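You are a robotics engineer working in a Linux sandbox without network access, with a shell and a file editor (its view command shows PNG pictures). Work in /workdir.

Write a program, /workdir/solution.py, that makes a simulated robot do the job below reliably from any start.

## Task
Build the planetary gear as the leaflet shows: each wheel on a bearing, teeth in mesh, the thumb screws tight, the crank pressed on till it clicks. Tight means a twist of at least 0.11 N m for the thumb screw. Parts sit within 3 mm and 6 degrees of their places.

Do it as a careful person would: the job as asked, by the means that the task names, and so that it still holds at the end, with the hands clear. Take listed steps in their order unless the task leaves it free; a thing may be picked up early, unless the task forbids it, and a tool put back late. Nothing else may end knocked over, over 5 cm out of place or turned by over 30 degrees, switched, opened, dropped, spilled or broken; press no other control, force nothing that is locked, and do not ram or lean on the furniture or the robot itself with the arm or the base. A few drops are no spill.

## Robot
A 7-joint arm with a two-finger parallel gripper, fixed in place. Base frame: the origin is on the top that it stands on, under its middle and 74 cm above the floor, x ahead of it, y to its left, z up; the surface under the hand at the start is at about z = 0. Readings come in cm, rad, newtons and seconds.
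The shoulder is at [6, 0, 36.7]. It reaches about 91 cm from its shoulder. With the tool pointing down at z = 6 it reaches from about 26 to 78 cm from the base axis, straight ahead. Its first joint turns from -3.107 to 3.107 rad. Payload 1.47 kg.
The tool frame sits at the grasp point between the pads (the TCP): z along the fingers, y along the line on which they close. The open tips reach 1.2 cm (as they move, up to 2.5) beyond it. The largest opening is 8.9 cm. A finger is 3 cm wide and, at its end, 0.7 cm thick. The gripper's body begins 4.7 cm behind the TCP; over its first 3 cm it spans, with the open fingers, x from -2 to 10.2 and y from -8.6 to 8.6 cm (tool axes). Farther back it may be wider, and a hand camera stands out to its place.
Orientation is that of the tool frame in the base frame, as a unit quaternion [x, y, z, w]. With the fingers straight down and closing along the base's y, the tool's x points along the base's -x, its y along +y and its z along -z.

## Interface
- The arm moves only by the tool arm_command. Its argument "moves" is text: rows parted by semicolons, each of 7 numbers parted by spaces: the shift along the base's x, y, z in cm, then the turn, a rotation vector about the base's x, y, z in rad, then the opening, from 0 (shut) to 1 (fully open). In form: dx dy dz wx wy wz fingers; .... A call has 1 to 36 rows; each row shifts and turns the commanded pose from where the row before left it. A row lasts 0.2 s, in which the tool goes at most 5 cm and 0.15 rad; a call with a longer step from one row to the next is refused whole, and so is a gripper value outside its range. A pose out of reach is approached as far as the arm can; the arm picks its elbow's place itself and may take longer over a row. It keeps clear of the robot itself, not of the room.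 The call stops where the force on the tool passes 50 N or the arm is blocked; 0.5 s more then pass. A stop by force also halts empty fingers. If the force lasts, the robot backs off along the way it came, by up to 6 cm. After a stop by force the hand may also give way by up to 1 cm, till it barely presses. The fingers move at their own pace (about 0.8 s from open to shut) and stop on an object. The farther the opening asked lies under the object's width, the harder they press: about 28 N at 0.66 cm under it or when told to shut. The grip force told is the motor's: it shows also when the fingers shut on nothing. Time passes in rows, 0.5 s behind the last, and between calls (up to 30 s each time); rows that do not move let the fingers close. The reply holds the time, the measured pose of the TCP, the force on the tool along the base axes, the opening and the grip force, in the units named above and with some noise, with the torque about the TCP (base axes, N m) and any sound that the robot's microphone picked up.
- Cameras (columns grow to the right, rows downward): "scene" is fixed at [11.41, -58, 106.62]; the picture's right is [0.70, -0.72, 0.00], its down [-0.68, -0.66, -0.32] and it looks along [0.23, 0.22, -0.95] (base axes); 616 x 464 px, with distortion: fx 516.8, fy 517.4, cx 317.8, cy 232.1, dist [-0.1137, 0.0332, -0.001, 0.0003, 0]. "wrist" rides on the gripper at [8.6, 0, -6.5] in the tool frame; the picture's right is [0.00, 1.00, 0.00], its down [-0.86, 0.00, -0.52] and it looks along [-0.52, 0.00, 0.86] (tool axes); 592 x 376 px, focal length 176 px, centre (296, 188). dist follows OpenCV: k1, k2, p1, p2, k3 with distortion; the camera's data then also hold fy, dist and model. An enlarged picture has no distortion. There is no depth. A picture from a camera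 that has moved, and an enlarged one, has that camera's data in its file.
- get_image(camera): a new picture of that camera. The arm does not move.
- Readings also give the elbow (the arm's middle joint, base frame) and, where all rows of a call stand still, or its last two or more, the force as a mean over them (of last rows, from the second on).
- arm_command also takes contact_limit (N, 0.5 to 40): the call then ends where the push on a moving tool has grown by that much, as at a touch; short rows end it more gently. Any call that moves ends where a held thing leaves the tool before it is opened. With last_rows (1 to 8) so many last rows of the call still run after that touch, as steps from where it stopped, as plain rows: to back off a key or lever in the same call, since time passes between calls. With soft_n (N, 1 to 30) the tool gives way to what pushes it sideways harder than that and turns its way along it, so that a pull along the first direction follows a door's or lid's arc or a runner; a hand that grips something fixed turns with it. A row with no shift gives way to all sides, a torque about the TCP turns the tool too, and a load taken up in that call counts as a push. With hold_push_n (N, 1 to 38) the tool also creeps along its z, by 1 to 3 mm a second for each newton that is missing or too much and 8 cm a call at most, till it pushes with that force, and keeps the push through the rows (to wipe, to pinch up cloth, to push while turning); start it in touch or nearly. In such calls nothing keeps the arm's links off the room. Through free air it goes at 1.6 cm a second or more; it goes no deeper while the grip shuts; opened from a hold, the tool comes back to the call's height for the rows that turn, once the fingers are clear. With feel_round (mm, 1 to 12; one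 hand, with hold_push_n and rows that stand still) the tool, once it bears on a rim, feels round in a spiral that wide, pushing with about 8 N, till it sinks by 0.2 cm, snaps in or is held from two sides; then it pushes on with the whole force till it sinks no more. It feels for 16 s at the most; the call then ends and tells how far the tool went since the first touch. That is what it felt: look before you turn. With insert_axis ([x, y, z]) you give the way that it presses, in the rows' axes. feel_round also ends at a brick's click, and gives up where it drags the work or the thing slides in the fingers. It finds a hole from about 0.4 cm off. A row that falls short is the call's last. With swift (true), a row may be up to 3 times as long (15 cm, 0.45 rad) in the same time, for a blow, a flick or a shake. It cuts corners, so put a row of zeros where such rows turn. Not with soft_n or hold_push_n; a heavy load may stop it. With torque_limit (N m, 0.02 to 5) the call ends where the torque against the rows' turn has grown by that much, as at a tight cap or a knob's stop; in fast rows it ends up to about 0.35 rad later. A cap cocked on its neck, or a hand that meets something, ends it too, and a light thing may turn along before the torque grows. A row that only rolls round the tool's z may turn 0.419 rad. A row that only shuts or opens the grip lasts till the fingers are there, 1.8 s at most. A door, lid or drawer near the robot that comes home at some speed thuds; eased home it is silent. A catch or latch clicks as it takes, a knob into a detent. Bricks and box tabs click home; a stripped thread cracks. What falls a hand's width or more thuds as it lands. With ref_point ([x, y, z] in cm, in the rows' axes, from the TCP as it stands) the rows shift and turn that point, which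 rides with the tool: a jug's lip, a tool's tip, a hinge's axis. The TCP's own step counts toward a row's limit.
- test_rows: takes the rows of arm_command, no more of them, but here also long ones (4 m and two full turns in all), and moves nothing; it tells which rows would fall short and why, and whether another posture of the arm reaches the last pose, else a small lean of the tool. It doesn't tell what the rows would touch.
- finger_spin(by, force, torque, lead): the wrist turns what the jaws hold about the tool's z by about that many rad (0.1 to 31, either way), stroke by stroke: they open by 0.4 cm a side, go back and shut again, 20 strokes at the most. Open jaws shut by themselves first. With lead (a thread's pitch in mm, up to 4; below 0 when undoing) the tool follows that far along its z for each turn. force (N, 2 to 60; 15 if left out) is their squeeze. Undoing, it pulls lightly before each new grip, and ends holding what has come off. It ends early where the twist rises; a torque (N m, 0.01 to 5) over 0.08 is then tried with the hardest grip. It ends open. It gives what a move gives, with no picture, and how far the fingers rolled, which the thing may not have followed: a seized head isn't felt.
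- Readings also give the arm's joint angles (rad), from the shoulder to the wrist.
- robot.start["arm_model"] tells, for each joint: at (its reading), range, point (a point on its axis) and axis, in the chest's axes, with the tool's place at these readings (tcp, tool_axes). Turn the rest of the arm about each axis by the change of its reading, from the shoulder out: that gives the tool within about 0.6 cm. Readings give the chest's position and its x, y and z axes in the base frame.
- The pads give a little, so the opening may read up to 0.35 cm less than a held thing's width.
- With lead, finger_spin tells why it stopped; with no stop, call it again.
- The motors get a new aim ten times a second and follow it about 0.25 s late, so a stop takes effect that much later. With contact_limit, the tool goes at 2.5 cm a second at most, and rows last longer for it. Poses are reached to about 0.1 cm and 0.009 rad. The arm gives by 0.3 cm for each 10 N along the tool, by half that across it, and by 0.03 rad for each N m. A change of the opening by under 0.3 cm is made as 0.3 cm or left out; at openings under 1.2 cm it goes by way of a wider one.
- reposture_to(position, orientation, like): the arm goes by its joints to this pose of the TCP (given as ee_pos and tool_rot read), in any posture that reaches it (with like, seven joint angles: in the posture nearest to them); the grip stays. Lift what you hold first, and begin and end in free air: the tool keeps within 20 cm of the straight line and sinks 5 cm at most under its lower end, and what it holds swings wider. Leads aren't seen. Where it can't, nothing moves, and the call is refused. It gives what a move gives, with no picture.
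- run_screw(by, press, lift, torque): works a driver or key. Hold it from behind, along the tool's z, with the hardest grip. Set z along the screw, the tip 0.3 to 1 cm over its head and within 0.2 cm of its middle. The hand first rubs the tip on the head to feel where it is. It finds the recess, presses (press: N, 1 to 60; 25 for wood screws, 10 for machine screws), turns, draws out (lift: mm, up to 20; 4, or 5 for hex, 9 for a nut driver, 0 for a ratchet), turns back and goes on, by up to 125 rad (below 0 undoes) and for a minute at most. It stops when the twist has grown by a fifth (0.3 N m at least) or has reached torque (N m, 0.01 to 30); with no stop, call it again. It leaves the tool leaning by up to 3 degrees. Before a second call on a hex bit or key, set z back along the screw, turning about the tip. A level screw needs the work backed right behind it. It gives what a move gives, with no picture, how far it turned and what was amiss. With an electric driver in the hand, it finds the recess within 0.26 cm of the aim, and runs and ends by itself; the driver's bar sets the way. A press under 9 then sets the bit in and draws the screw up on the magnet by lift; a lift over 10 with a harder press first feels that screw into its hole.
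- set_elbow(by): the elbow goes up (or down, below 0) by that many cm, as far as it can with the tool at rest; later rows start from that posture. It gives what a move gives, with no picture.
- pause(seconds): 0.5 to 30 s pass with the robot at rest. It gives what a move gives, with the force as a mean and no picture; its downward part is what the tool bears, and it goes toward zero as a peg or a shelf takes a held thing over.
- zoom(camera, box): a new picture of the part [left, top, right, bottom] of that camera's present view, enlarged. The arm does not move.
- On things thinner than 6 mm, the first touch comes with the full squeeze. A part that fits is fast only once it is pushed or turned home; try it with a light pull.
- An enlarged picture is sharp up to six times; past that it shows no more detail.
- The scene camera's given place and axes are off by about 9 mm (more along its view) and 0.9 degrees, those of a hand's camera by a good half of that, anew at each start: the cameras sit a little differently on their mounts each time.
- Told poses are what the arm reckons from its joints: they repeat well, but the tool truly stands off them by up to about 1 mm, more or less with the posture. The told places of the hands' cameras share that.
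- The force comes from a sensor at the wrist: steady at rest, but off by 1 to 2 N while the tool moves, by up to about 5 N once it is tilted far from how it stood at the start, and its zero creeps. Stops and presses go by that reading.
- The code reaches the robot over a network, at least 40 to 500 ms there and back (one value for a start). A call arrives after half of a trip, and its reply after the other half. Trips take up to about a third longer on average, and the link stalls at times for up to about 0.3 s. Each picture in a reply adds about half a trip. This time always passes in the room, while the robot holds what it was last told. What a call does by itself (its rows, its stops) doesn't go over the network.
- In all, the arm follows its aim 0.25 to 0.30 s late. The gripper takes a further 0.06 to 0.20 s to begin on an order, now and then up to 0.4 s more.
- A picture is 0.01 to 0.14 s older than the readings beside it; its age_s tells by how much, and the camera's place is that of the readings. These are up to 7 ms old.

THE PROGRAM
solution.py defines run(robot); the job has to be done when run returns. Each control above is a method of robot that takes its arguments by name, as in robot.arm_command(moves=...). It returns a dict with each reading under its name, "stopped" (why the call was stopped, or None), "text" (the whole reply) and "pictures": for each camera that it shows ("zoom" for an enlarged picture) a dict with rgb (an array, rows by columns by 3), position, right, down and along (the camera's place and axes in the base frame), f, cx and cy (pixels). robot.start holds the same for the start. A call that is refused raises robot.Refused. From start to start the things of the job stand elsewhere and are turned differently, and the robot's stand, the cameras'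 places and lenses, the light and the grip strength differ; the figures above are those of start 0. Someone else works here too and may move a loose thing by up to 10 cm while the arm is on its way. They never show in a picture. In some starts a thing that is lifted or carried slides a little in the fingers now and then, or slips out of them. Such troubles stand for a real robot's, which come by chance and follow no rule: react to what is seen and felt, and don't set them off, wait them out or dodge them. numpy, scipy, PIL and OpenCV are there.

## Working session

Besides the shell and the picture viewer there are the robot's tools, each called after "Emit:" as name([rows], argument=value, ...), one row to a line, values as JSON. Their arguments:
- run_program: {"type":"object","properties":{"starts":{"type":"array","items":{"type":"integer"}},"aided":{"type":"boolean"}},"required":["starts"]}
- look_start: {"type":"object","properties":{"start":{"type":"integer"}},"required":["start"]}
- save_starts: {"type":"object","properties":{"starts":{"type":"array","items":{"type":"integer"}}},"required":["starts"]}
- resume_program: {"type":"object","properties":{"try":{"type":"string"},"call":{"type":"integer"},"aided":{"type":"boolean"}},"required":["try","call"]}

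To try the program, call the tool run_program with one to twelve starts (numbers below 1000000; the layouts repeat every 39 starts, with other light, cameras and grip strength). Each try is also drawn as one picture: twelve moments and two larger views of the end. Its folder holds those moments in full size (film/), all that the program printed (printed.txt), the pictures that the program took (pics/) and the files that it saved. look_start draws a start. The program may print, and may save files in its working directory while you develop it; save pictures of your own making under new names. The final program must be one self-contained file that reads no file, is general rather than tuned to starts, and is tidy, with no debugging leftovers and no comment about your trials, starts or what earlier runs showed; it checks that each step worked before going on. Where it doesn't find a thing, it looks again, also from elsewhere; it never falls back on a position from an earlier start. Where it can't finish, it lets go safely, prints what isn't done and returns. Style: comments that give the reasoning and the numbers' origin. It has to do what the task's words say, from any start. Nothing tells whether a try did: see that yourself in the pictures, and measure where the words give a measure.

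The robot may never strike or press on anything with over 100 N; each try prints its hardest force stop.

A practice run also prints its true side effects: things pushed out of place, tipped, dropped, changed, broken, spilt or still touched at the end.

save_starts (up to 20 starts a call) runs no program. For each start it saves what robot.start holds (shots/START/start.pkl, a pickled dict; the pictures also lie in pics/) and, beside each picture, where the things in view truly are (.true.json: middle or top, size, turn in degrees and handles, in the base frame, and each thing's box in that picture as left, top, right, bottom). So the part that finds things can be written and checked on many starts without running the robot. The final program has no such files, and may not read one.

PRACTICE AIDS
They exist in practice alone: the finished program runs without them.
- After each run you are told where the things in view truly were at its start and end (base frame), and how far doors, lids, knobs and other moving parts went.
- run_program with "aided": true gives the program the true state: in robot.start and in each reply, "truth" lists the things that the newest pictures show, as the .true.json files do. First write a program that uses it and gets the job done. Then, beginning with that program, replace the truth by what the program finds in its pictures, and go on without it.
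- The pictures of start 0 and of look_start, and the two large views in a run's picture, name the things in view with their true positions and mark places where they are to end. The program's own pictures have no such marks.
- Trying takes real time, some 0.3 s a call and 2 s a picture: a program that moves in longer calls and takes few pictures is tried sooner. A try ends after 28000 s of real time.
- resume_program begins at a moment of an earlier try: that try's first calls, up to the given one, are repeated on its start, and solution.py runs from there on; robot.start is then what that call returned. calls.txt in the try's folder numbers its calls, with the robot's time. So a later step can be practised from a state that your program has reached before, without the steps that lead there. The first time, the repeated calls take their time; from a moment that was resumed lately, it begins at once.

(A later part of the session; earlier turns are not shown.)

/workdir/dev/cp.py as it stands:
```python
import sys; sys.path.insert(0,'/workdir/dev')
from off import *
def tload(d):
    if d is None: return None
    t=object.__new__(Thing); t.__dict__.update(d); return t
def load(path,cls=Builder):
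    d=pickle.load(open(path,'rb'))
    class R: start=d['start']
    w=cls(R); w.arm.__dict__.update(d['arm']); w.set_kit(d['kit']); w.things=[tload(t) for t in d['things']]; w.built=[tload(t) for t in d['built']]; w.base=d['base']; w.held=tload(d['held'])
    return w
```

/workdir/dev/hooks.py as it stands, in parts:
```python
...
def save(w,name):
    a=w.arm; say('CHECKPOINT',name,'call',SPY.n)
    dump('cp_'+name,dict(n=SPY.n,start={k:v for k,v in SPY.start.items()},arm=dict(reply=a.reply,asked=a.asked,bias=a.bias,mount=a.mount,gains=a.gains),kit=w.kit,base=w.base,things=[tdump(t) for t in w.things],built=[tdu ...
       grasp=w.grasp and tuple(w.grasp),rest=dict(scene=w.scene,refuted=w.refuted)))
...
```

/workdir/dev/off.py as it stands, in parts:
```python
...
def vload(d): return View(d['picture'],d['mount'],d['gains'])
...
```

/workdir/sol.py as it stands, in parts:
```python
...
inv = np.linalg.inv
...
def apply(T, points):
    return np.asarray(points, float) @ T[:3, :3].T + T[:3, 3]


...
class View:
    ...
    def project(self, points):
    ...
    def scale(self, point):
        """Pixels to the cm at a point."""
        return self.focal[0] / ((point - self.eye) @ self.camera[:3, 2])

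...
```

View /workdir/v/a.png

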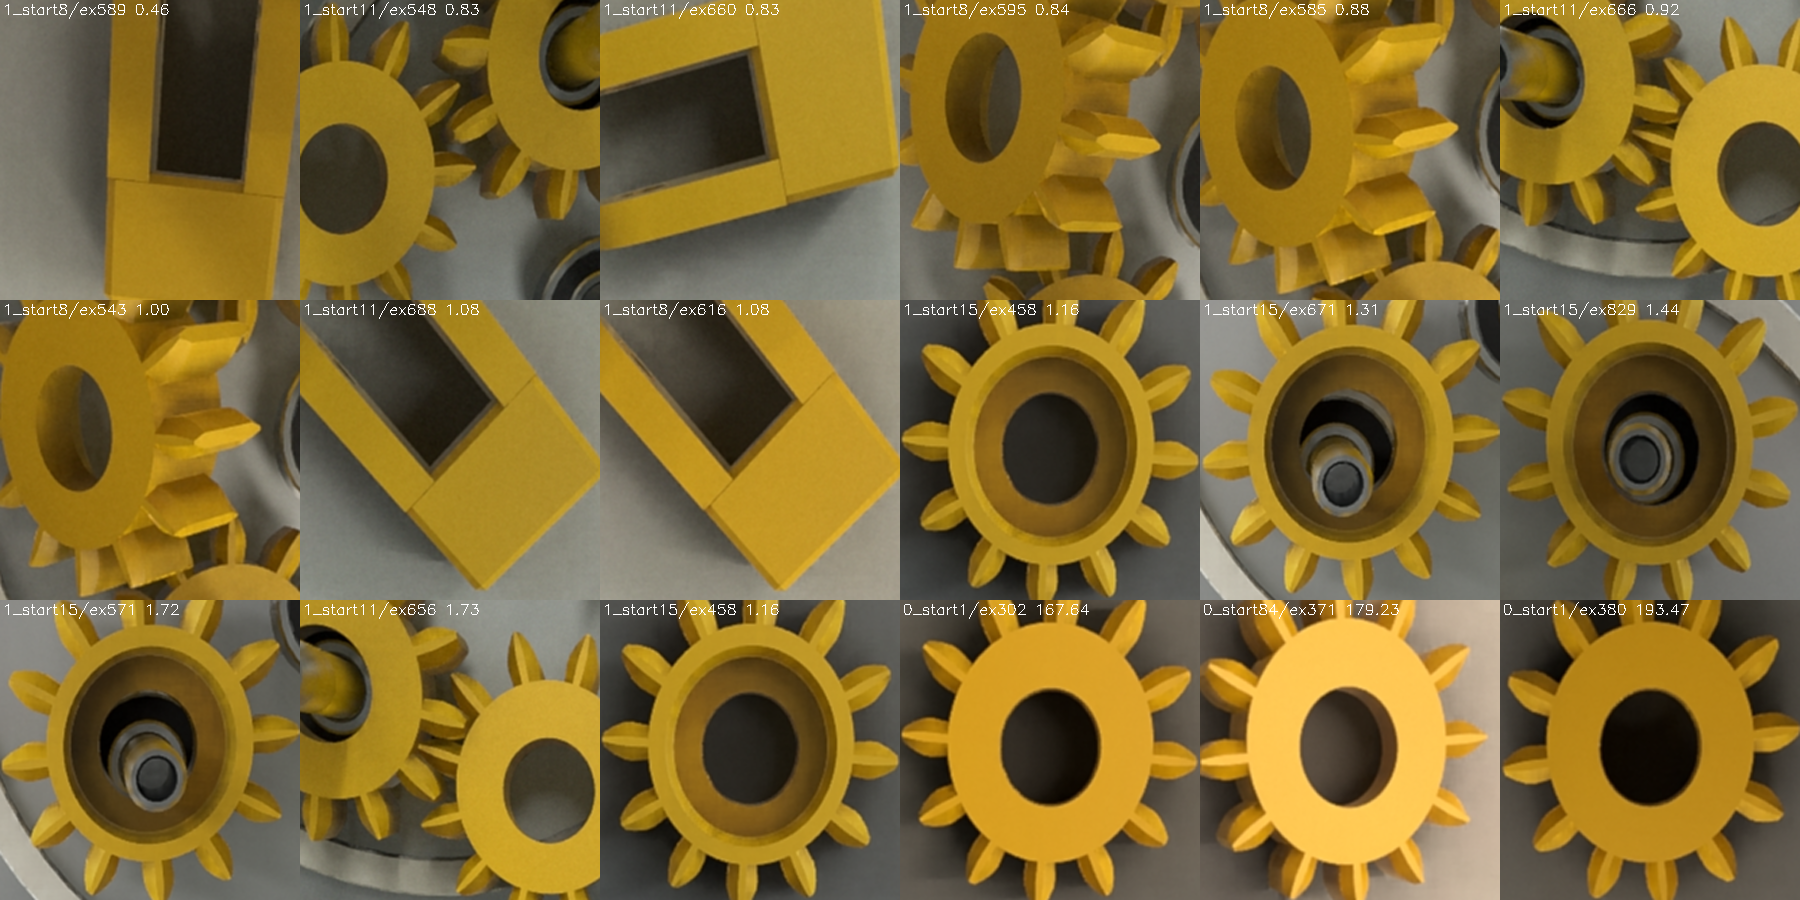

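```bash
cd /workdir; cat > dev/t_x.py <<'E'
from cp import *
ims=[]
for s,i,p in ((2,13,(0.8,9.3,2.2)),(2,14,(0.8,9.3,2.2)),(8,14,(-6.2,-.2,6)),(11,13,(-3.5,2,4.7)),(19,13,(4,.9,4.4)),(19,9,(2.8,1.8,3.5))):
    try: v=vload(pickle.load(open(f'/workdir/runs/021_start{s}/drop{i}.pkl','rb')))
    except Exception as e: print(e); continue
    kit=load(f'/workdir/runs/021_start{s}/cp_0.pkl').kit; P=apply(kit,p); c=v.project(P); r=int(3.5*v.scale(P)); print(s,i,apply(inv(kit),v.eye))
    ims.append(cv2.resize(cv2.getRectSubPix(v.picture['rgb'],(2*r,2*r),tuple(map(float,c))),(500,500),interpolation=cv2.INTER_CUBIC))
Image.fromarray(np.vstack([np.hstack(ims[:3]),np.hstack(ims[3:6])])).save('/workdir/v/a.png')
E
cd dev; python3 t_x.py; cd ..; n=$(grep -n "DROP 14" runs/021_start2/log.txt | head -1| cut -d: -f1); tail -n +$((n-60)) runs/021_start2/log.txt | grep "^# exam\|^# TROU\|^# DROP\|'scr" | sed 's/  */ /g' | cut -c1-130 | head -24
```

```text
2 13 [ 0.341  7.977 22.589]
2 14 [-1.538 -7.541 22.547]
8 14 [-1.862 -0.057 23.665]
11 13 [-0.815  4.48  22.773]
19 13 [ 4.614  2.355 21.922]
19 9 [ 0.348 -0.393 21.782]
# examine 956 screw 0.9 merit 1.99 [30.27 -4.79 0.9 ] tilt 90.0
# examine 977 screw 0.86 merit 1.0 [21.14 0.39 1.74] tilt 90.0
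# DROP 14 screw [-0.96 -7.64 14.29] now [0.85 9.31 2.16]
# TROUBLE test drop
# survey 6 [('cra', 5, -16, 0.9), ('scr', -4, 16, 1.3), ('scr', 4, -18, 1.2), ('scr', 0, 9, 1.2), ('scr', -10, 16, 1.1)]
# examine 1012 screw 0.27 merit 1.35 [-7.57 15.8 0.2 ] tilt 64.17
# survey 2 [('scr', -5, 15, 0.3), ('scr', 0, 8, 1.2), ('scr', -11, 16, 1.0), ('scr', -7, 15, 1.0)]
# examine 1021 screw 0.28 merit 1.24 [ 5.74 -17.75 0.99] tilt 64.17
# survey 3 [('cra', 5, -16, 0.9), ('scr', 4, -18, 0.3)]
# examine 1032 screw 0.28 merit 1.22 [0.65 8.4 1.01] tilt 64.17
# survey 2 [('scr', -6, 15, 1.3), ('scr', -8, 16, 1.2), ('scr', 1, 8, 0.3)]
# examine 1040 screw 0.32 merit 1.26 [-4.37 12.9 0.21] tilt 64.17
# survey 2 [('scr', -5, 16, 0.3), ('scr', 0, 8, 0.3), ('scr', -10, 16, 1.2), ('scr', -7, 15, 0.3)]
# examine 1048 screw 0.34 merit 1.24 [-11.85 16.88 0.2 ] tilt 64.17
# survey 2 [('scr', -10, 16, 0.3), ('scr', 1, 8, 0.3), ('scr', -6, 15, 0.3)]
# examine 1057 screw 0.28 merit 0.34 [ 2.87 -20.15 1.72] tilt 90.0
# examine 1064 screw 0.31 merit 0.31 [-10.36 15.74 0.17] tilt 64.17
# examine 1068 screw 0.27 merit 0.31 [0.69 8.34 0.98] tilt 64.17
# survey 1 [('scr', -5, 15, 0.3)]
# examine 1080 screw 0.26 merit 0.31 [-8.14 15.88 0.95] tilt 90.0
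# examine 1105 screw 0.32 merit 2.38 [ 1.99 -20.26 1.73] tilt 90.0
# examine 1109 screw 0.34 merit 2.47 [ 2.91 -20.21 1.73] tilt 90.0
# examine 1113 screw 0.13 merit 1.08 [ -4.41 -24.43 0.21] tilt 64.17
# examine 1118 screw 0.22 merit 2.56 [0.98 8.93 1.75] tilt 90.0
```

View /workdir/v/a.png

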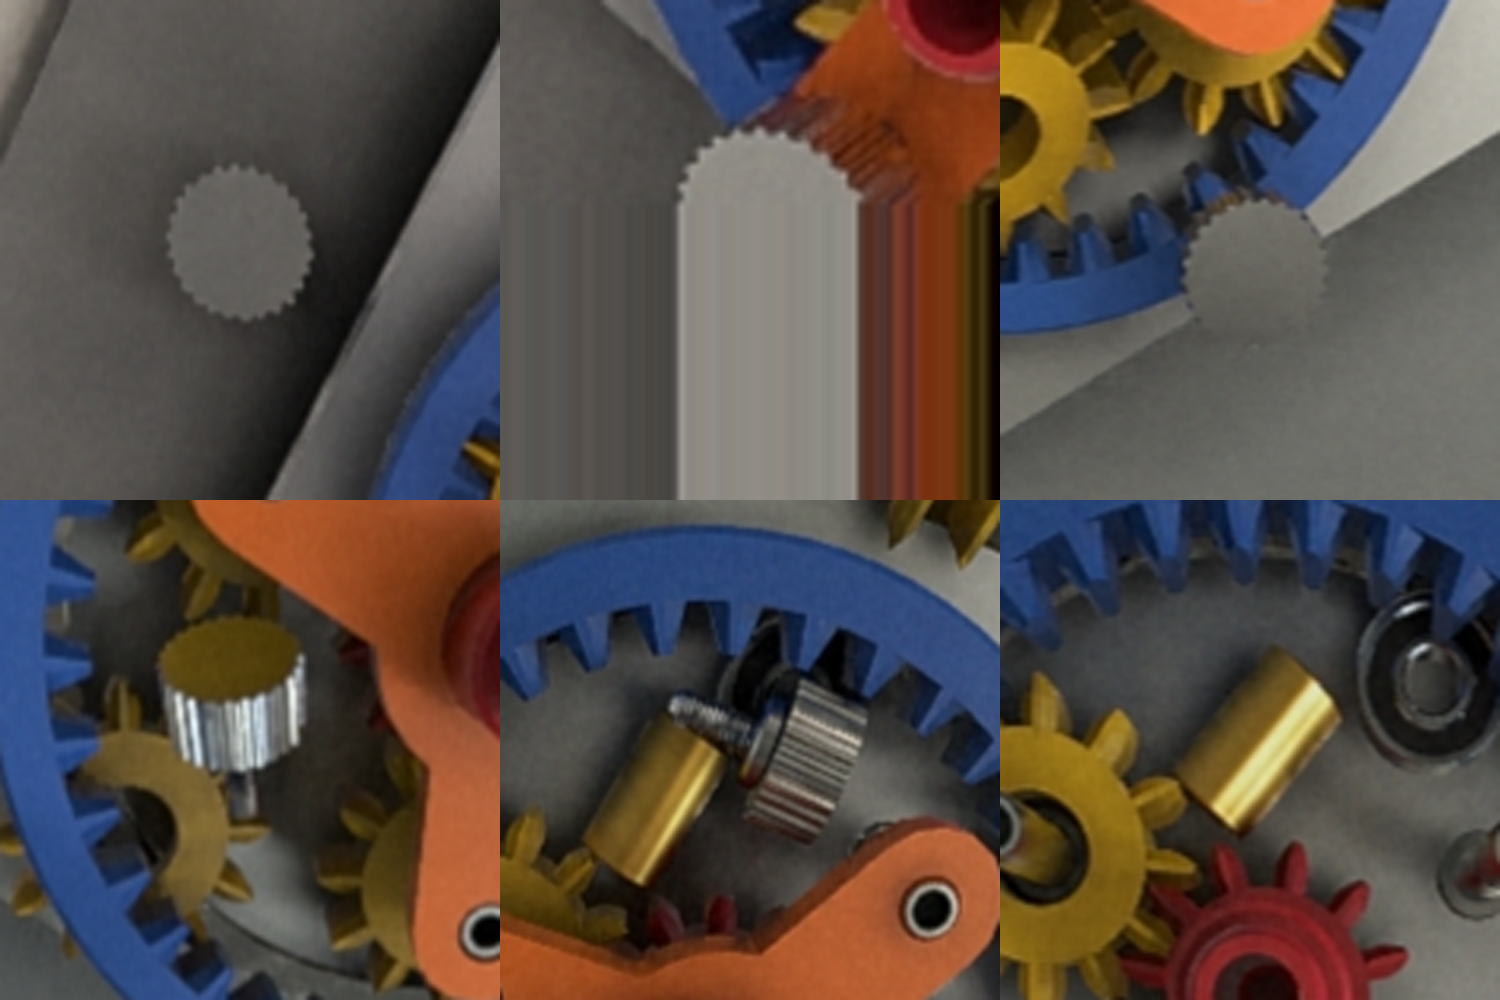

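```bash
cd /workdir; for s in 12 15 19; do grep -B3 "no longer where" runs/021_start$s/log.txt | grep "^# fit\|TROU" | sed 's/  */ /g' | cut -c1-120; done; grep -h "^# fit" runs/021_start12/log.txt | grep bearing | head -20 | sed 's/  */ /g'
```

```text
# fit 272 bearing 0.31 [ 0.03 0.09 -0. -0. 0. 0. ]
# TROUBLE the bearing is no longer where it was
# fit 293 bearing 0.27 [ 0.02 0.07 -0. 0. -0. -0. ]
# TROUBLE the bearing is no longer where it was
# fit 314 bearing 0.19 [ 0.13 0.25 -0. -0. 0. 0. ]
# TROUBLE the bearing is no longer where it was
# fit 816 sun 0.41 [ 0.05 -0.08 0. 0. -0. 0.03]
# TROUBLE the sun is no longer where it was
# fit 924 sun 0.36 [ 0.03 -0.07 0. 0. 0. 0.02]
# TROUBLE the sun is no longer where it was
# fit 971 sun 0.37 [0.03 0.02 0. 0. 0. 0.01]
# TROUBLE the sun is no longer where it was
# fit 411 planet 0.0 [ 0. 0. -0. -0. 0. 0.]
# TROUBLE the planet is no longer where it was
# fit 805 crank 0.46 [-0.43 -0.04 0. 0. -0. 0.02]
# TROUBLE the crank is no longer where it was
# fit 596 sun 0.05 [ 0.08 0.22 0. -0. -0. -0.03]
# TROUBLE the sun is no longer where it was
# fit 57 bearing 1.0 [-0. 0.04 -0. 0. -0. -0. ]
# fit 80 bearing 1.0 [ 0.01 0. -0. 0. -0. -0. ]
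# fit 86 bearing 0.81 [ 0.04 -0.02 -0.02 -0. -0. -0. ]
# fit 86 bearing 0.82 [ 0.02 -0.02 -0. -0. 0. 0. ]
# fit 135 bearing 1.0 [-0.01 -0. 0. -0. 0. -0. ]
# fit 168 bearing 1.0 [-0.01 -0.02 0. -0. 0. -0. ]
# fit 174 bearing 0.74 [ 0.01 -0.03 0.02 0. -0. -0. ]
# fit 174 bearing 0.74 [ 0.01 -0.03 0.03 0. -0. -0. ]
# fit 222 bearing 1.0 [-0.02 -0.03 0. -0. 0. -0. ]
# fit 228 bearing 0.83 [ 0.07 -0.02 0.07 0. -0. -0. ]
# fit 228 bearing 0.83 [ 0.04 -0.02 0.11 0. -0. -0. ]
# fit 272 bearing 0.31 [ 0.03 0.09 -0. -0. 0. 0. ]
# fit 293 bearing 0.27 [ 0.02 0.07 -0. 0. -0. -0. ]
# fit 314 bearing 0.19 [ 0.13 0.25 -0. -0. 0. 0. ]
# fit 336 bearing 1.0 [-0.02 0.04 -0. 0. 0. 0. ]
# fit 343 bearing 0.74 [ 0.05 -0.03 -0.03 -0. -0. -0. ]
# fit 343 bearing 0.74 [ 0.03 -0.02 0.01 -0. -0. -0. ]
# fit 362 bearing 1.0 [ 0.02 -0.01 -0. 0. -0. -0. ]
# fit 396 bearing 1.0 [ 0. -0.01 0. -0. 0. -0. ]
# fit 403 bearing 0.8 [ 0.01 0.01 -0.02 0. -0.01 0. ]
```

```bash
cd /workdir && ls && wc -l src/*.py && cat build.sh && ls dev
```

```text
__pycache__
build.sh
dev
mont.py
pics
runs
shots
sol.py
solution.py
src
src_v016
src_v017
src_v020
src_v021
start0
v
   109 src/10_head.py
   104 src/20_kit.py
   239 src/30_arm.py
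   177 src/40_view.py
    88 src/45_findkit.py
   174 src/46_survey.py
   320 src/47_measure.py
    76 src/50_map.py
   150 src/55_grasps.py
   257 src/60_job.py
   189 src/70_handle.py
   172 src/72_fetch.py
   201 src/75_fit.py
   207 src/80_build.py
    12 src/90_run.py
  2475 total
#!/bin/bash
# usage: build.sh [dev files...]   (concatenates the sources; dev files are appended)
cd /workdir; cat src/*.py > sol.py; cat sol.py "$@" > solution.py; python3 -m py_compile solution.py
a1.py
cal0.py
cp.py
d1.py
e1.py
e10.py
e11.py
e2.py
e3.py
e4.py
e5.py
e6.py
e7.py
e8.py
e9.py
ed.py
fake.py
fake2.py
fits.pkl
geo1.py
geo2.py
geo3.py
geo4.py
hooks.py
ins.sh
kin.py
lg.sh
off.py
planets.pkl
shapefit.py
t_edge.py
t_ex.py
t_fit.py
t_gl.py
t_head.py
t_hold.py
t_kit.py
t_leaf.py
t_meas.py
t_ring.py
t_scr.py
t_slips.py
t_sun.py
t_survey.py
t_up.py
t_why.py
t_x.py
tools.py
x0_cam.npy
x0_ee.npy
x0_mix.npy
xlib.py
xp.py
```

```bash
cd /workdir && cat src/10_head.py src/20_kit.py src/30_arm.py
```

```text
"""Builds the planetary gear of the leaflet from its loose parts.

Lengths are in cm, angles in rad, forces in N. A pose is a 4 x 4 matrix in the base frame.
The sizes of the kit and of the hand were measured in enlarged pictures; where things lie
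is always taken from the pictures of the present run.
"""
import collections
import functools
import itertools

import cv2
import numpy as np
from scipy.optimize import least_squares, minimize
from scipy.spatial import ConvexHull
from scipy.spatial.transform import Rotation

X, Y, Z = np.eye(3)
PI = np.pi
inv = np.linalg.inv
norm = np.linalg.norm
rad = np.radians


class Trouble(Exception):
    """A step did not work; the message says what was seen or felt."""


class Hopeless(Trouble):
    """A trouble that another try would not mend."""


def note(*items):
    pass


# ---------------------------------------------------------------- poses

def shift(*offset):
    T = np.eye(4)
    T[:3, 3] = np.ravel(offset)
    return T


def turn(vector):
    T = np.eye(4)
    T[:3, :3] = cv2.Rodrigues(np.asarray(vector, float))[0]
    return T


def twist(six):
    """A small move given as three shifts and a rotation vector."""
    return shift(six[:3]) @ turn(six[3:6])


def about(point, vector):
    return shift(point) @ turn(vector) @ shift(-np.asarray(point))


def apply(T, points):
    return np.asarray(points, float) @ T[:3, :3].T + T[:3, 3]


def rotvec(T):
    return Rotation.from_matrix(T[:3, :3]).as_rotvec()


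def first(items):
    return items[0]


def second(items):
    return items[1]


def unit(v):
    return v / max(norm(v), 1e-9)


def wrap(angle, period=2 * PI):
    return (angle + period / 2) % period - period / 2


def heading(v):
    return np.arctan2(v[1], v[0])


def polar(radius, angle, z=0.0):
    angle = np.asarray(angle, float)
    return np.stack([radius * np.cos(angle), radius * np.sin(angle), z + 0 * angle], -1)


def angles(n, period=2 * PI):
    return np.arange(n) * period / n


def slant(T):
    """Angle between the z axis of a pose and the vertical."""
    return np.arccos(np.clip(T[2, 2], -1, 1))


def swing(a, b):
    """Rotation vector of the shortest turn from direction a to direction b."""
    axis = np.cross(a, b)
    return unit(axis) * np.arctan2(norm(axis), np.dot(a, b))


DOWN = turn(PI * Y)  # the tool with its fingers straight down


# ---------------------------------------------------------------- the kit
# Kit frame: origin on the table under the centre pin, x along the mat towards the screw
# rack, y towards the single planet pin and the leaflets.

MAT = (-31.0, 31.0, -20.0, 13.0)       # x from, x to, y from, y to
MAT_TOP = 0.8
TABLE_EDGE = -24.0
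PLATE, PLATE_TOP = (-7.5, 7.5, -7.5, 7.5), 2.8
TRACK_RADII, TRACK_TOP = (5.8, 6.4), 3.0   # the white track that carries the ring gear
PIN_ANGLES = rad([90, 210, 330])
PINS = polar(3.6, PIN_ANGLES)          # pitch radii of sun and planet: 2 x 12 teeth x 3 mm / 2
PIN_TOP, PIN_HOLE = 6.64, 0.25
CENTRE_PIN_TOP = 6.1
COLLAR_TOP = 3.05                      # the bearings rest on a collar round each pin
BEARING_PEGS = [(x, -15.0) for x in (-27.5, -22.0, -16.5, -11.0)]
SPACER_PEGS = [(x, -6.0) for x in (15.0, 20.0, 25.0)]
RACK = (13.5, 26.5, -13.9, -12.1)
RACK_SOCKETS = [(x, -13.0) for x in (15.0, 20.0, 25.0)]
RACK_TOP, RACK_BOSS = 1.94, 0.6        # height and radius of a socket
LABEL = (-29.9, -19.7, -19.5, -17.9)
LEAFLET_FOOT = (15.5, 23.0)            # the leaflets stand no nearer; farther off they do not hinder
# The plate under the robot, in the base frame: from and to along x, y and z.
STAND = ((-15, 15), (-13.5, 23), (0, 10.5))


def prism(outline, low, high):
    outline = np.asarray(outline, float)[:, :2]
    return np.vstack([np.c_[outline, np.full(len(outline), z)] for z in (low, high)])


def cylinder(radius, low, high, centre=(0, 0), sides=32):
    return prism(polar(radius, angles(sides))[:, :2] + np.asarray(centre)[:2], low, high)


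def turned(profile, centre=(0, 0)):
    """A convex body of revolution from its (radius, height) corners."""
    return np.vstack([polar(radius, angles(32), z) + (*centre, 0) for radius, z in profile])


def block(box, low, high):
    x0, x1, y0, y1 = box
    return prism([(x0, y0), (x1, y0), (x1, y1), (x0, y1)], low, high)


def edges_of(box, low, high):
    x0, x1, y0, y1 = box
    return [block(side, low, high) for side in ((x0, x1, y0, y0), (x0, x1, y1, y1), (x0, x0, y0, y1), (x1, x1, y0, y1))]


def inside(box, points, margin=0.0):
    x, y = points[..., 0], points[..., 1]
    return ((x > box[0] - margin) & (x < box[1] + margin)
            & (y > box[2] - margin) & (y < box[3] + margin))


def wheel():
    """A 12-tooth wheel with a tooth along x; the teeth end in roofs that guide them into mesh."""
    flank = [(1.4, 0.23), (1.7, 0.26), (1.9, 0.21), (2.1, 0.06)]
    tooth = np.vstack([prism(flank + [(r, -w) for r, w in flank], 0.25, 1.15),
                       block((1.4, 2.08, -0.03, 0.03), 0, 1.4)])
    return [cylinder(1.48, 0, 1.4)] + [apply(turn(a * Z), tooth) for a in angles(12)]


def spoke(length, half_width, low, high):
    return np.vstack([block((0, length, -half_width, half_width), low, high),
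                      cylinder(half_width, low, high, (length, 0))])


# Each part is a union of convex pieces, in a frame at the middle of its underside, z up.
SHAPES = {
    "bearing": [cylinder(1.1, 0, 0.7)],
    "planet": wheel(),
    "sun": wheel() + [cylinder(1.0, 1.4, 5.35), turned([(0.71, 5.35), (0.71, 6.36), (0.6, 6.6)])],
    "ring": [cylinder(6.56, 0, 1.6, sides=72)],
    "spacer": [turned([(0.61, 0), (0.655, 0.04), (0.655, 2.17), (0.61, 2.21)])],
    "carrier": [cylinder(1.83, 0.03, 0.77)] + [apply(turn(a * Z), spoke(3.6, 1.03, 0.03, 0.77))
                                               for a in angles(3)],
    "screw": [cylinder(0.22, 0, 1.25), cylinder(0.6, 1.25, 1.5), cylinder(0.95, 1.5, 2.52)],
    "crank": [turned([(1.17, 0), (1.3, 0.14), (1.3, 1.13), (1.17, 1.27)]),
              np.vstack([block((0, 4.95, -0.69, 0.69), 0.14, 1.13), block((0, 4.95, -0.55, 0.55), 0, 1.27)]),
              turned([(0.74, 0), (0.88, 0.14), (0.88, 1.13), (0.74, 1.27)], (4.95, 0))],
}
# The crank's knob is black, so it is no part of the green outline.
KNOB = [cylinder(0.47, 1.27, 1.55, (4.95, 0)),
        turned([(0.47, 1.55), (0.76, 1.95), (0.76, 3.84), (0.58, 4.12)], (4.95, 0))]
RING_WALL = (5.1, 6.55)                    # from the tips of its teeth to its outside
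SOLIDS = dict(SHAPES, crank=SHAPES["crank"] + KNOB, ring=[
    prism([polar(r, a + s * PI / 36) for r in RING_WALL for s in (-1, 1)], 0, 1.6) for a in angles(36)])
SOLIDS["base"] = ([block(PLATE, MAT_TOP, PLATE_TOP), cylinder(0.42, PLATE_TOP, CENTRE_PIN_TOP)]
                  + [cylinder(0.42, PLATE_TOP, PIN_TOP, pin) for pin in PINS]
                  + [apply(turn(a * Z), block((*TRACK_RADII, -0.6, 0.6), PLATE_TOP, TRACK_TOP)) for a in angles(36)])
PEGS = ([cylinder(0.35, MAT_TOP, 2.1, at) for at in BEARING_PEGS + SPACER_PEGS]
        + [cylinder(0.78, MAT_TOP, 1.4, at) for at in BEARING_PEGS])
PLANET_BORE, PLANET_POCKET = 0.73, 1.1     # radii of the hole in its top and in its underside
SHAFT = [cylinder(1.0, 3.9, 5.35), SHAPES["sun"][-1]]   # what shows of the sun above the carrier
SCREW_TOP, SCREW_RIM = 2.52, 0.925         # the rim runs midway through the knurl
LEAD_IN, THREAD = 0.58, 0.52               # a screw sinks so far into its pin, then turns down so far
PITCH = 0.08
SEAL = (0.605, 0.914)                      # radii of the dark ring on a bearing's face
# Hue of the coloured parts in degrees, and how far it may be off.
HUES = {"planet": (44, 11), "sun": (356, 14), "ring": (221, 25), "spacer": (40, 15),
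        "carrier": (20, 11), "crank": (130, 30)}


# ---------------------------------------------------------------- the hand and the arm

FULL_OPENING = 8.88
PAD_HALF, PAD_CORNER = 1.5, 0.1
# The hand camera as it is meant to sit: place in the tool frame; right, down and along.
CAMERA = shift(8.63, 0, -6.44) @ turn(-0.5439 * Y) @ turn(PI / 2 * Z)


def tip_reach(opening):
    """How far the finger tips lie beyond the TCP: they swing on links of 6.3 cm."""
    return 2.5 - 6.3 + np.sqrt(6.3 ** 2 - (opening / 2 - 0.6) ** 2)


def box_points(x, y, z, spacing):
    axes = [np.linspace(a, b, int(abs(b - a) / spacing) + 2) for a, b in (x, y, z)]
    grid = np.stack(np.meshgrid(*axes, indexing="ij"), -1)
    shell = np.ones(grid.shape[:3], bool)
    shell[1:-1, 1:-1, 1:-1] = False
    return grid[shell]


@functools.lru_cache(maxsize=None)
def finger_pieces(opening):
    """Points on the pad, its backing and its link, for both fingers, in the tool frame."""
    y, tip = opening / 2, tip_reach(opening)
    pad = box_points((-PAD_HALF, PAD_HALF), (y, y + 0.75), (tip - 3.9, tip), 0.4)
    centre = np.c_[np.sign(pad[:, 0]) * (PAD_HALF - PAD_CORNER), pad[:, 1],
                   np.full(len(pad), tip - PAD_CORNER)]
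    corner = (abs(pad[:, 0]) > PAD_HALF - PAD_CORNER) & (pad[:, 2] > tip - PAD_CORNER)
    out = (pad - centre)[corner]
    pad[corner] = centre[corner] + out * np.minimum(1, PAD_CORNER / norm(out, axis=1))[:, None]
    backing = box_points((-0.95, 0.95), (y + 0.75, y + 1.4), (tip - 4.9, tip - 1.05), 0.5)
    elbow = [np.interp(opening, (0, 4.4, FULL_OPENING), v) for v in ((5, 7, 8.4), (-3.7, -4.9, -6.9))]
    link = np.vstack([np.linspace((x, y + 1.5, tip - 4.1), (x, *elbow), 10) for x in (-0.8, 0, 0.8)])
    return [piece * [1, side, 1] for side in (1, -1) for piece in (pad, backing, link)]


@functools.lru_cache(maxsize=None)
def hand_points(opening):
    """Points on the fingers, and on the rest of the hand, in the tool frame."""
    body = np.vstack([box_points((-2.3, 2.3), (-5.1, 5.1), (-8, -4.6), 1.5),
                      box_points((-3.8, 3.8), (-5.1, 5.1), (-25, -9), 2.5),
                      box_points((6.7, 10.3), (-1.6, 1.6), (-9.2, -5.2), 1.5),
                      box_points((-5.9, -3.5), (-2.2, 2.2), (-12, -7.7), 1.5)])
    return np.vstack(finger_pieces(opening)), body


class Kinematics:
    """The arm's joints, from robot.start["arm_model"]."""

    def __init__(self, start):
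        model = start["arm_model"]
        self.at = np.array(model["at"])
        self.range = np.array(model["range"])
        self.points = np.array(model["point"]) + start["chest position"]
        self.axes = np.array([unit(np.array(a, float)) for a in model["axis"]])
        self.tool = told_pose(start)
        self.shoulder = self.points[0]
        self.hand_length = abs((self.tool[:3, 3] - self.points[5]) @ self.tool[:3, 2])

    def forward(self, q):
        """The tool's pose, and a point and the axis of each joint."""
        R, t = np.eye(3), np.zeros(3)
        points, axes = np.empty((7, 3)), np.empty((7, 3))
        for i in range(7):
            points[i], axes[i] = R @ self.points[i] + t, R @ self.axes[i]
            R = R @ cv2.Rodrigues(self.axes[i] * (q[i] - self.at[i]))[0]
            t = points[i] - R @ self.points[i]
        T = shift(t)
        T[:3, :3] = R
        return T @ self.tool, points, axes

    def inverse(self, T):
        """Joint angles with the elbow straight up and some room to every limit, or None."""
        wrist = T[:3, 3] - self.hand_length * T[:3, 2] - self.shoulder
        if norm(wrist) > 72.5:   # upper arm, forearm and wrist offset in line
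            return None
        q = np.array([heading(wrist), 0.6, 0, 1.8, 0, 0.8, 0])
        D = inv(self.forward(q)[0]) @ T
        q[6] = np.arctan2(D[1, 0] - D[0, 1], D[0, 0] + D[1, 1])
        free = [0, 1, 3, 4, 5, 6]
        for tolerance in np.geomspace(0.02, 0.5, 40):   # with the wrist straight it converges slowly
            now, points, axes = self.forward(q)
            spin = cv2.Rodrigues(T[:3, :3] @ now[:3, :3].T)[0].ravel()
            error = np.r_[T[:3, 3] - now[:3, 3], 25 * spin]
            if norm(error) < tolerance:
                q[[4, 6]] = wrap(q[[4, 6]])
                spare = np.minimum(q - self.range[:, 0], self.range[:, 1] - q).min()
                # Under 0.5 rad at the elbow the arm is all but stretched and cannot correct.
                return q if spare > 0.06 and q[3] > 0.5 else None
            J = np.r_[np.cross(axes, now[:3, 3] - points).T, 25 * axes.T][:, free]
            step = J.T @ np.linalg.solve(J @ J.T + np.eye(6), error)
            q[free] += step * min(1, 0.4 / abs(step).max())
        return None

    def link_points(self, q):
        """Points under the forearm and the wrist; the wrist's motor stands out by 8 cm."""
        _, p, _ = self.forward(q)
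        spine = np.vstack([np.linspace(p[3], p[4], 8), np.linspace(p[5], p[6], 4)])
        around = np.vstack([polar(8, angles(16), -3.5), polar(5.3, angles(12), -6.5), polar(2.6, angles(6), -8)])
        return (spine[:, None] + around).reshape(-1, 3)


def told_pose(reply):
    T = shift(reply["ee_pos"])
    T[:3, :3] = Rotation.from_quat(reply["tool_rot"]).as_matrix()
    return T


LET_SLIP = "left the tool"   # in the robot's words for a stop


class Arm:
    """The robot's controls, in poses and widths."""

    def __init__(self, robot):
        self.robot = robot
        self.reply = robot.start
        self.kin = Kinematics(robot.start)
        self.asked = FULL_OPENING
        self.bias = np.zeros(6)       # what the camera's told place adds to the tool's
        self.mount = np.zeros(6)      # how the camera truly sits on its told place
        self.gains = np.ones(3)       # white balance of the hand camera
        self.clicks = 0               # how many the microphone has picked up

    @property
    def pose(self):
        T = told_pose(self.reply)
        return shift(self.bias[:3]) @ about(T[:3, 3], self.bias[3:]) @ T

    @property
    def position(self):
        return self.pose[:3, 3]

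    @property
    def joints(self):
        return np.array(self.reply["joint angles"])

    @property
    def opening(self):
        return self.reply["opening"]

    @property
    def force(self):
        return np.array(self.reply["contact_force"])

    def rows(self, steps, **options):
        """Runs steps of (shift, rotation vector); returns why the arm stopped, or None."""
        fingers = float(np.clip(self.asked / FULL_OPENING, 0, 1))
        for at in range(0, len(steps), 36):
            text = ";".join(" ".join(f"{v:.4f}" for v in (*step, fingers))
                            for step in steps[at:at + 36])
            self.reply = self.robot.arm_command(moves=text, **options)
            self.clicks += any(sound in str(self.reply.get("heard")) for sound in ("click", "snap"))
            if self.reply["stopped"]:
                return self.reply["stopped"]
        return None

    def follow(self, poses, stride=4.5, **options):
        """Goes through the poses, `stride` cm and 0.14 rad a row at most."""
        steps, last = [], self.pose
        for T in poses:
            move, spin = T[:3, 3] - last[:3, 3], rotvec(T @ inv(last))
            count = int(max(norm(move) / stride, norm(spin) / 0.14)) + 1
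            steps += [np.r_[move, spin] / count] * count
            last = T
        return self.rows(steps, **options)

    def move(self, T, stride=3.0):
        stopped = self.follow([T], stride)
        if stopped and LET_SLIP in stopped and self.asked > 0:   # open fingers left what they pressed on
            stopped = self.follow([T], stride)
        if stopped:
            raise Trouble(f"a move was stopped: {stopped}")

    def settle(self, T):
        """Goes to T and takes out what is left of the error; the joints stick within 0.6 mm."""
        for _ in range(3):
            self.move(T)
            if norm(T[:3, 3] - self.position) < 0.07 and norm(rotvec(T @ inv(self.pose))) < 0.008:
                break
        if norm(T[:3, 3] - self.position) > 0.3:
            raise Trouble("the arm falls short of a pose")

    def probe(self, T, limit, stride=0.4):
        """Goes to T slowly, till the push grows by `limit`; tells whether it touched."""
        return bool(self.follow([T], stride, contact_limit=limit))

    def lift(self, by, stride=1.5):
        self.move(shift(0, 0, by) @ self.pose, stride)

    def grip(self, width):
        if width != self.asked:
            self.asked = width
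            self.rows([np.zeros(6)])

    def rest(self):
        self.rows([np.zeros(6)] * 2)

    def roll(self, angle, stride, **options):
        """Turns the upright hand clockwise as seen from above, `stride` rad a row at most."""
        count = int(abs(angle) / stride) + 1
        return self.rows([np.r_[0, 0, 0, -angle / count * Z]] * count, **options)

    def reposture(self, T, q):
        """Goes to T by the joints, in the posture nearest to q; tells whether there was a way."""
        told = about(T[:3, 3], -self.bias[3:]) @ T
        try:
            self.reply = self.robot.reposture_to(
                position=(told[:3, 3] - self.bias[:3]).tolist(),
                orientation=Rotation.from_matrix(told[:3, :3]).as_quat().tolist(), like=q.tolist())
        except self.robot.Refused:
            return False
        return True

    def camera(self, T=None):
        """A view without a picture: what the hand camera would see with the tool at T."""
        lens = dict(self.robot.start["pictures"]["wrist"])
        told = (self.pose if T is None else T) @ CAMERA
        lens.update(right=told[:3, 0], down=told[:3, 1], along=told[:3, 2], position=told[:3, 3])
        return View(lens, self.mount)

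    def fingers_in(self, view):
        return silhouette(view, self.pose, finger_pieces(round(self.opening, 1)))

    def zoom(self, box):
        picture = self.robot.zoom(camera="wrist", box=[int(round(v)) for v in box])["pictures"]["zoom"]
        return View(picture, self.mount, self.gains)

    def look(self, points):
        """An enlarged picture that holds the points; six times is the most that is sharp."""
        wide = self.camera()
        pixels = wide.project(points)
        low, high = pixels.min(0), pixels.max(0)
        size = wide.size * np.clip(((high - low + 4) / wide.size).max(), 1 / 6, 1)
        middle = np.clip((low + high) / 2, size / 2, wide.size - size / 2)
        return self.zoom(np.r_[middle - size / 2, middle + size / 2])
```

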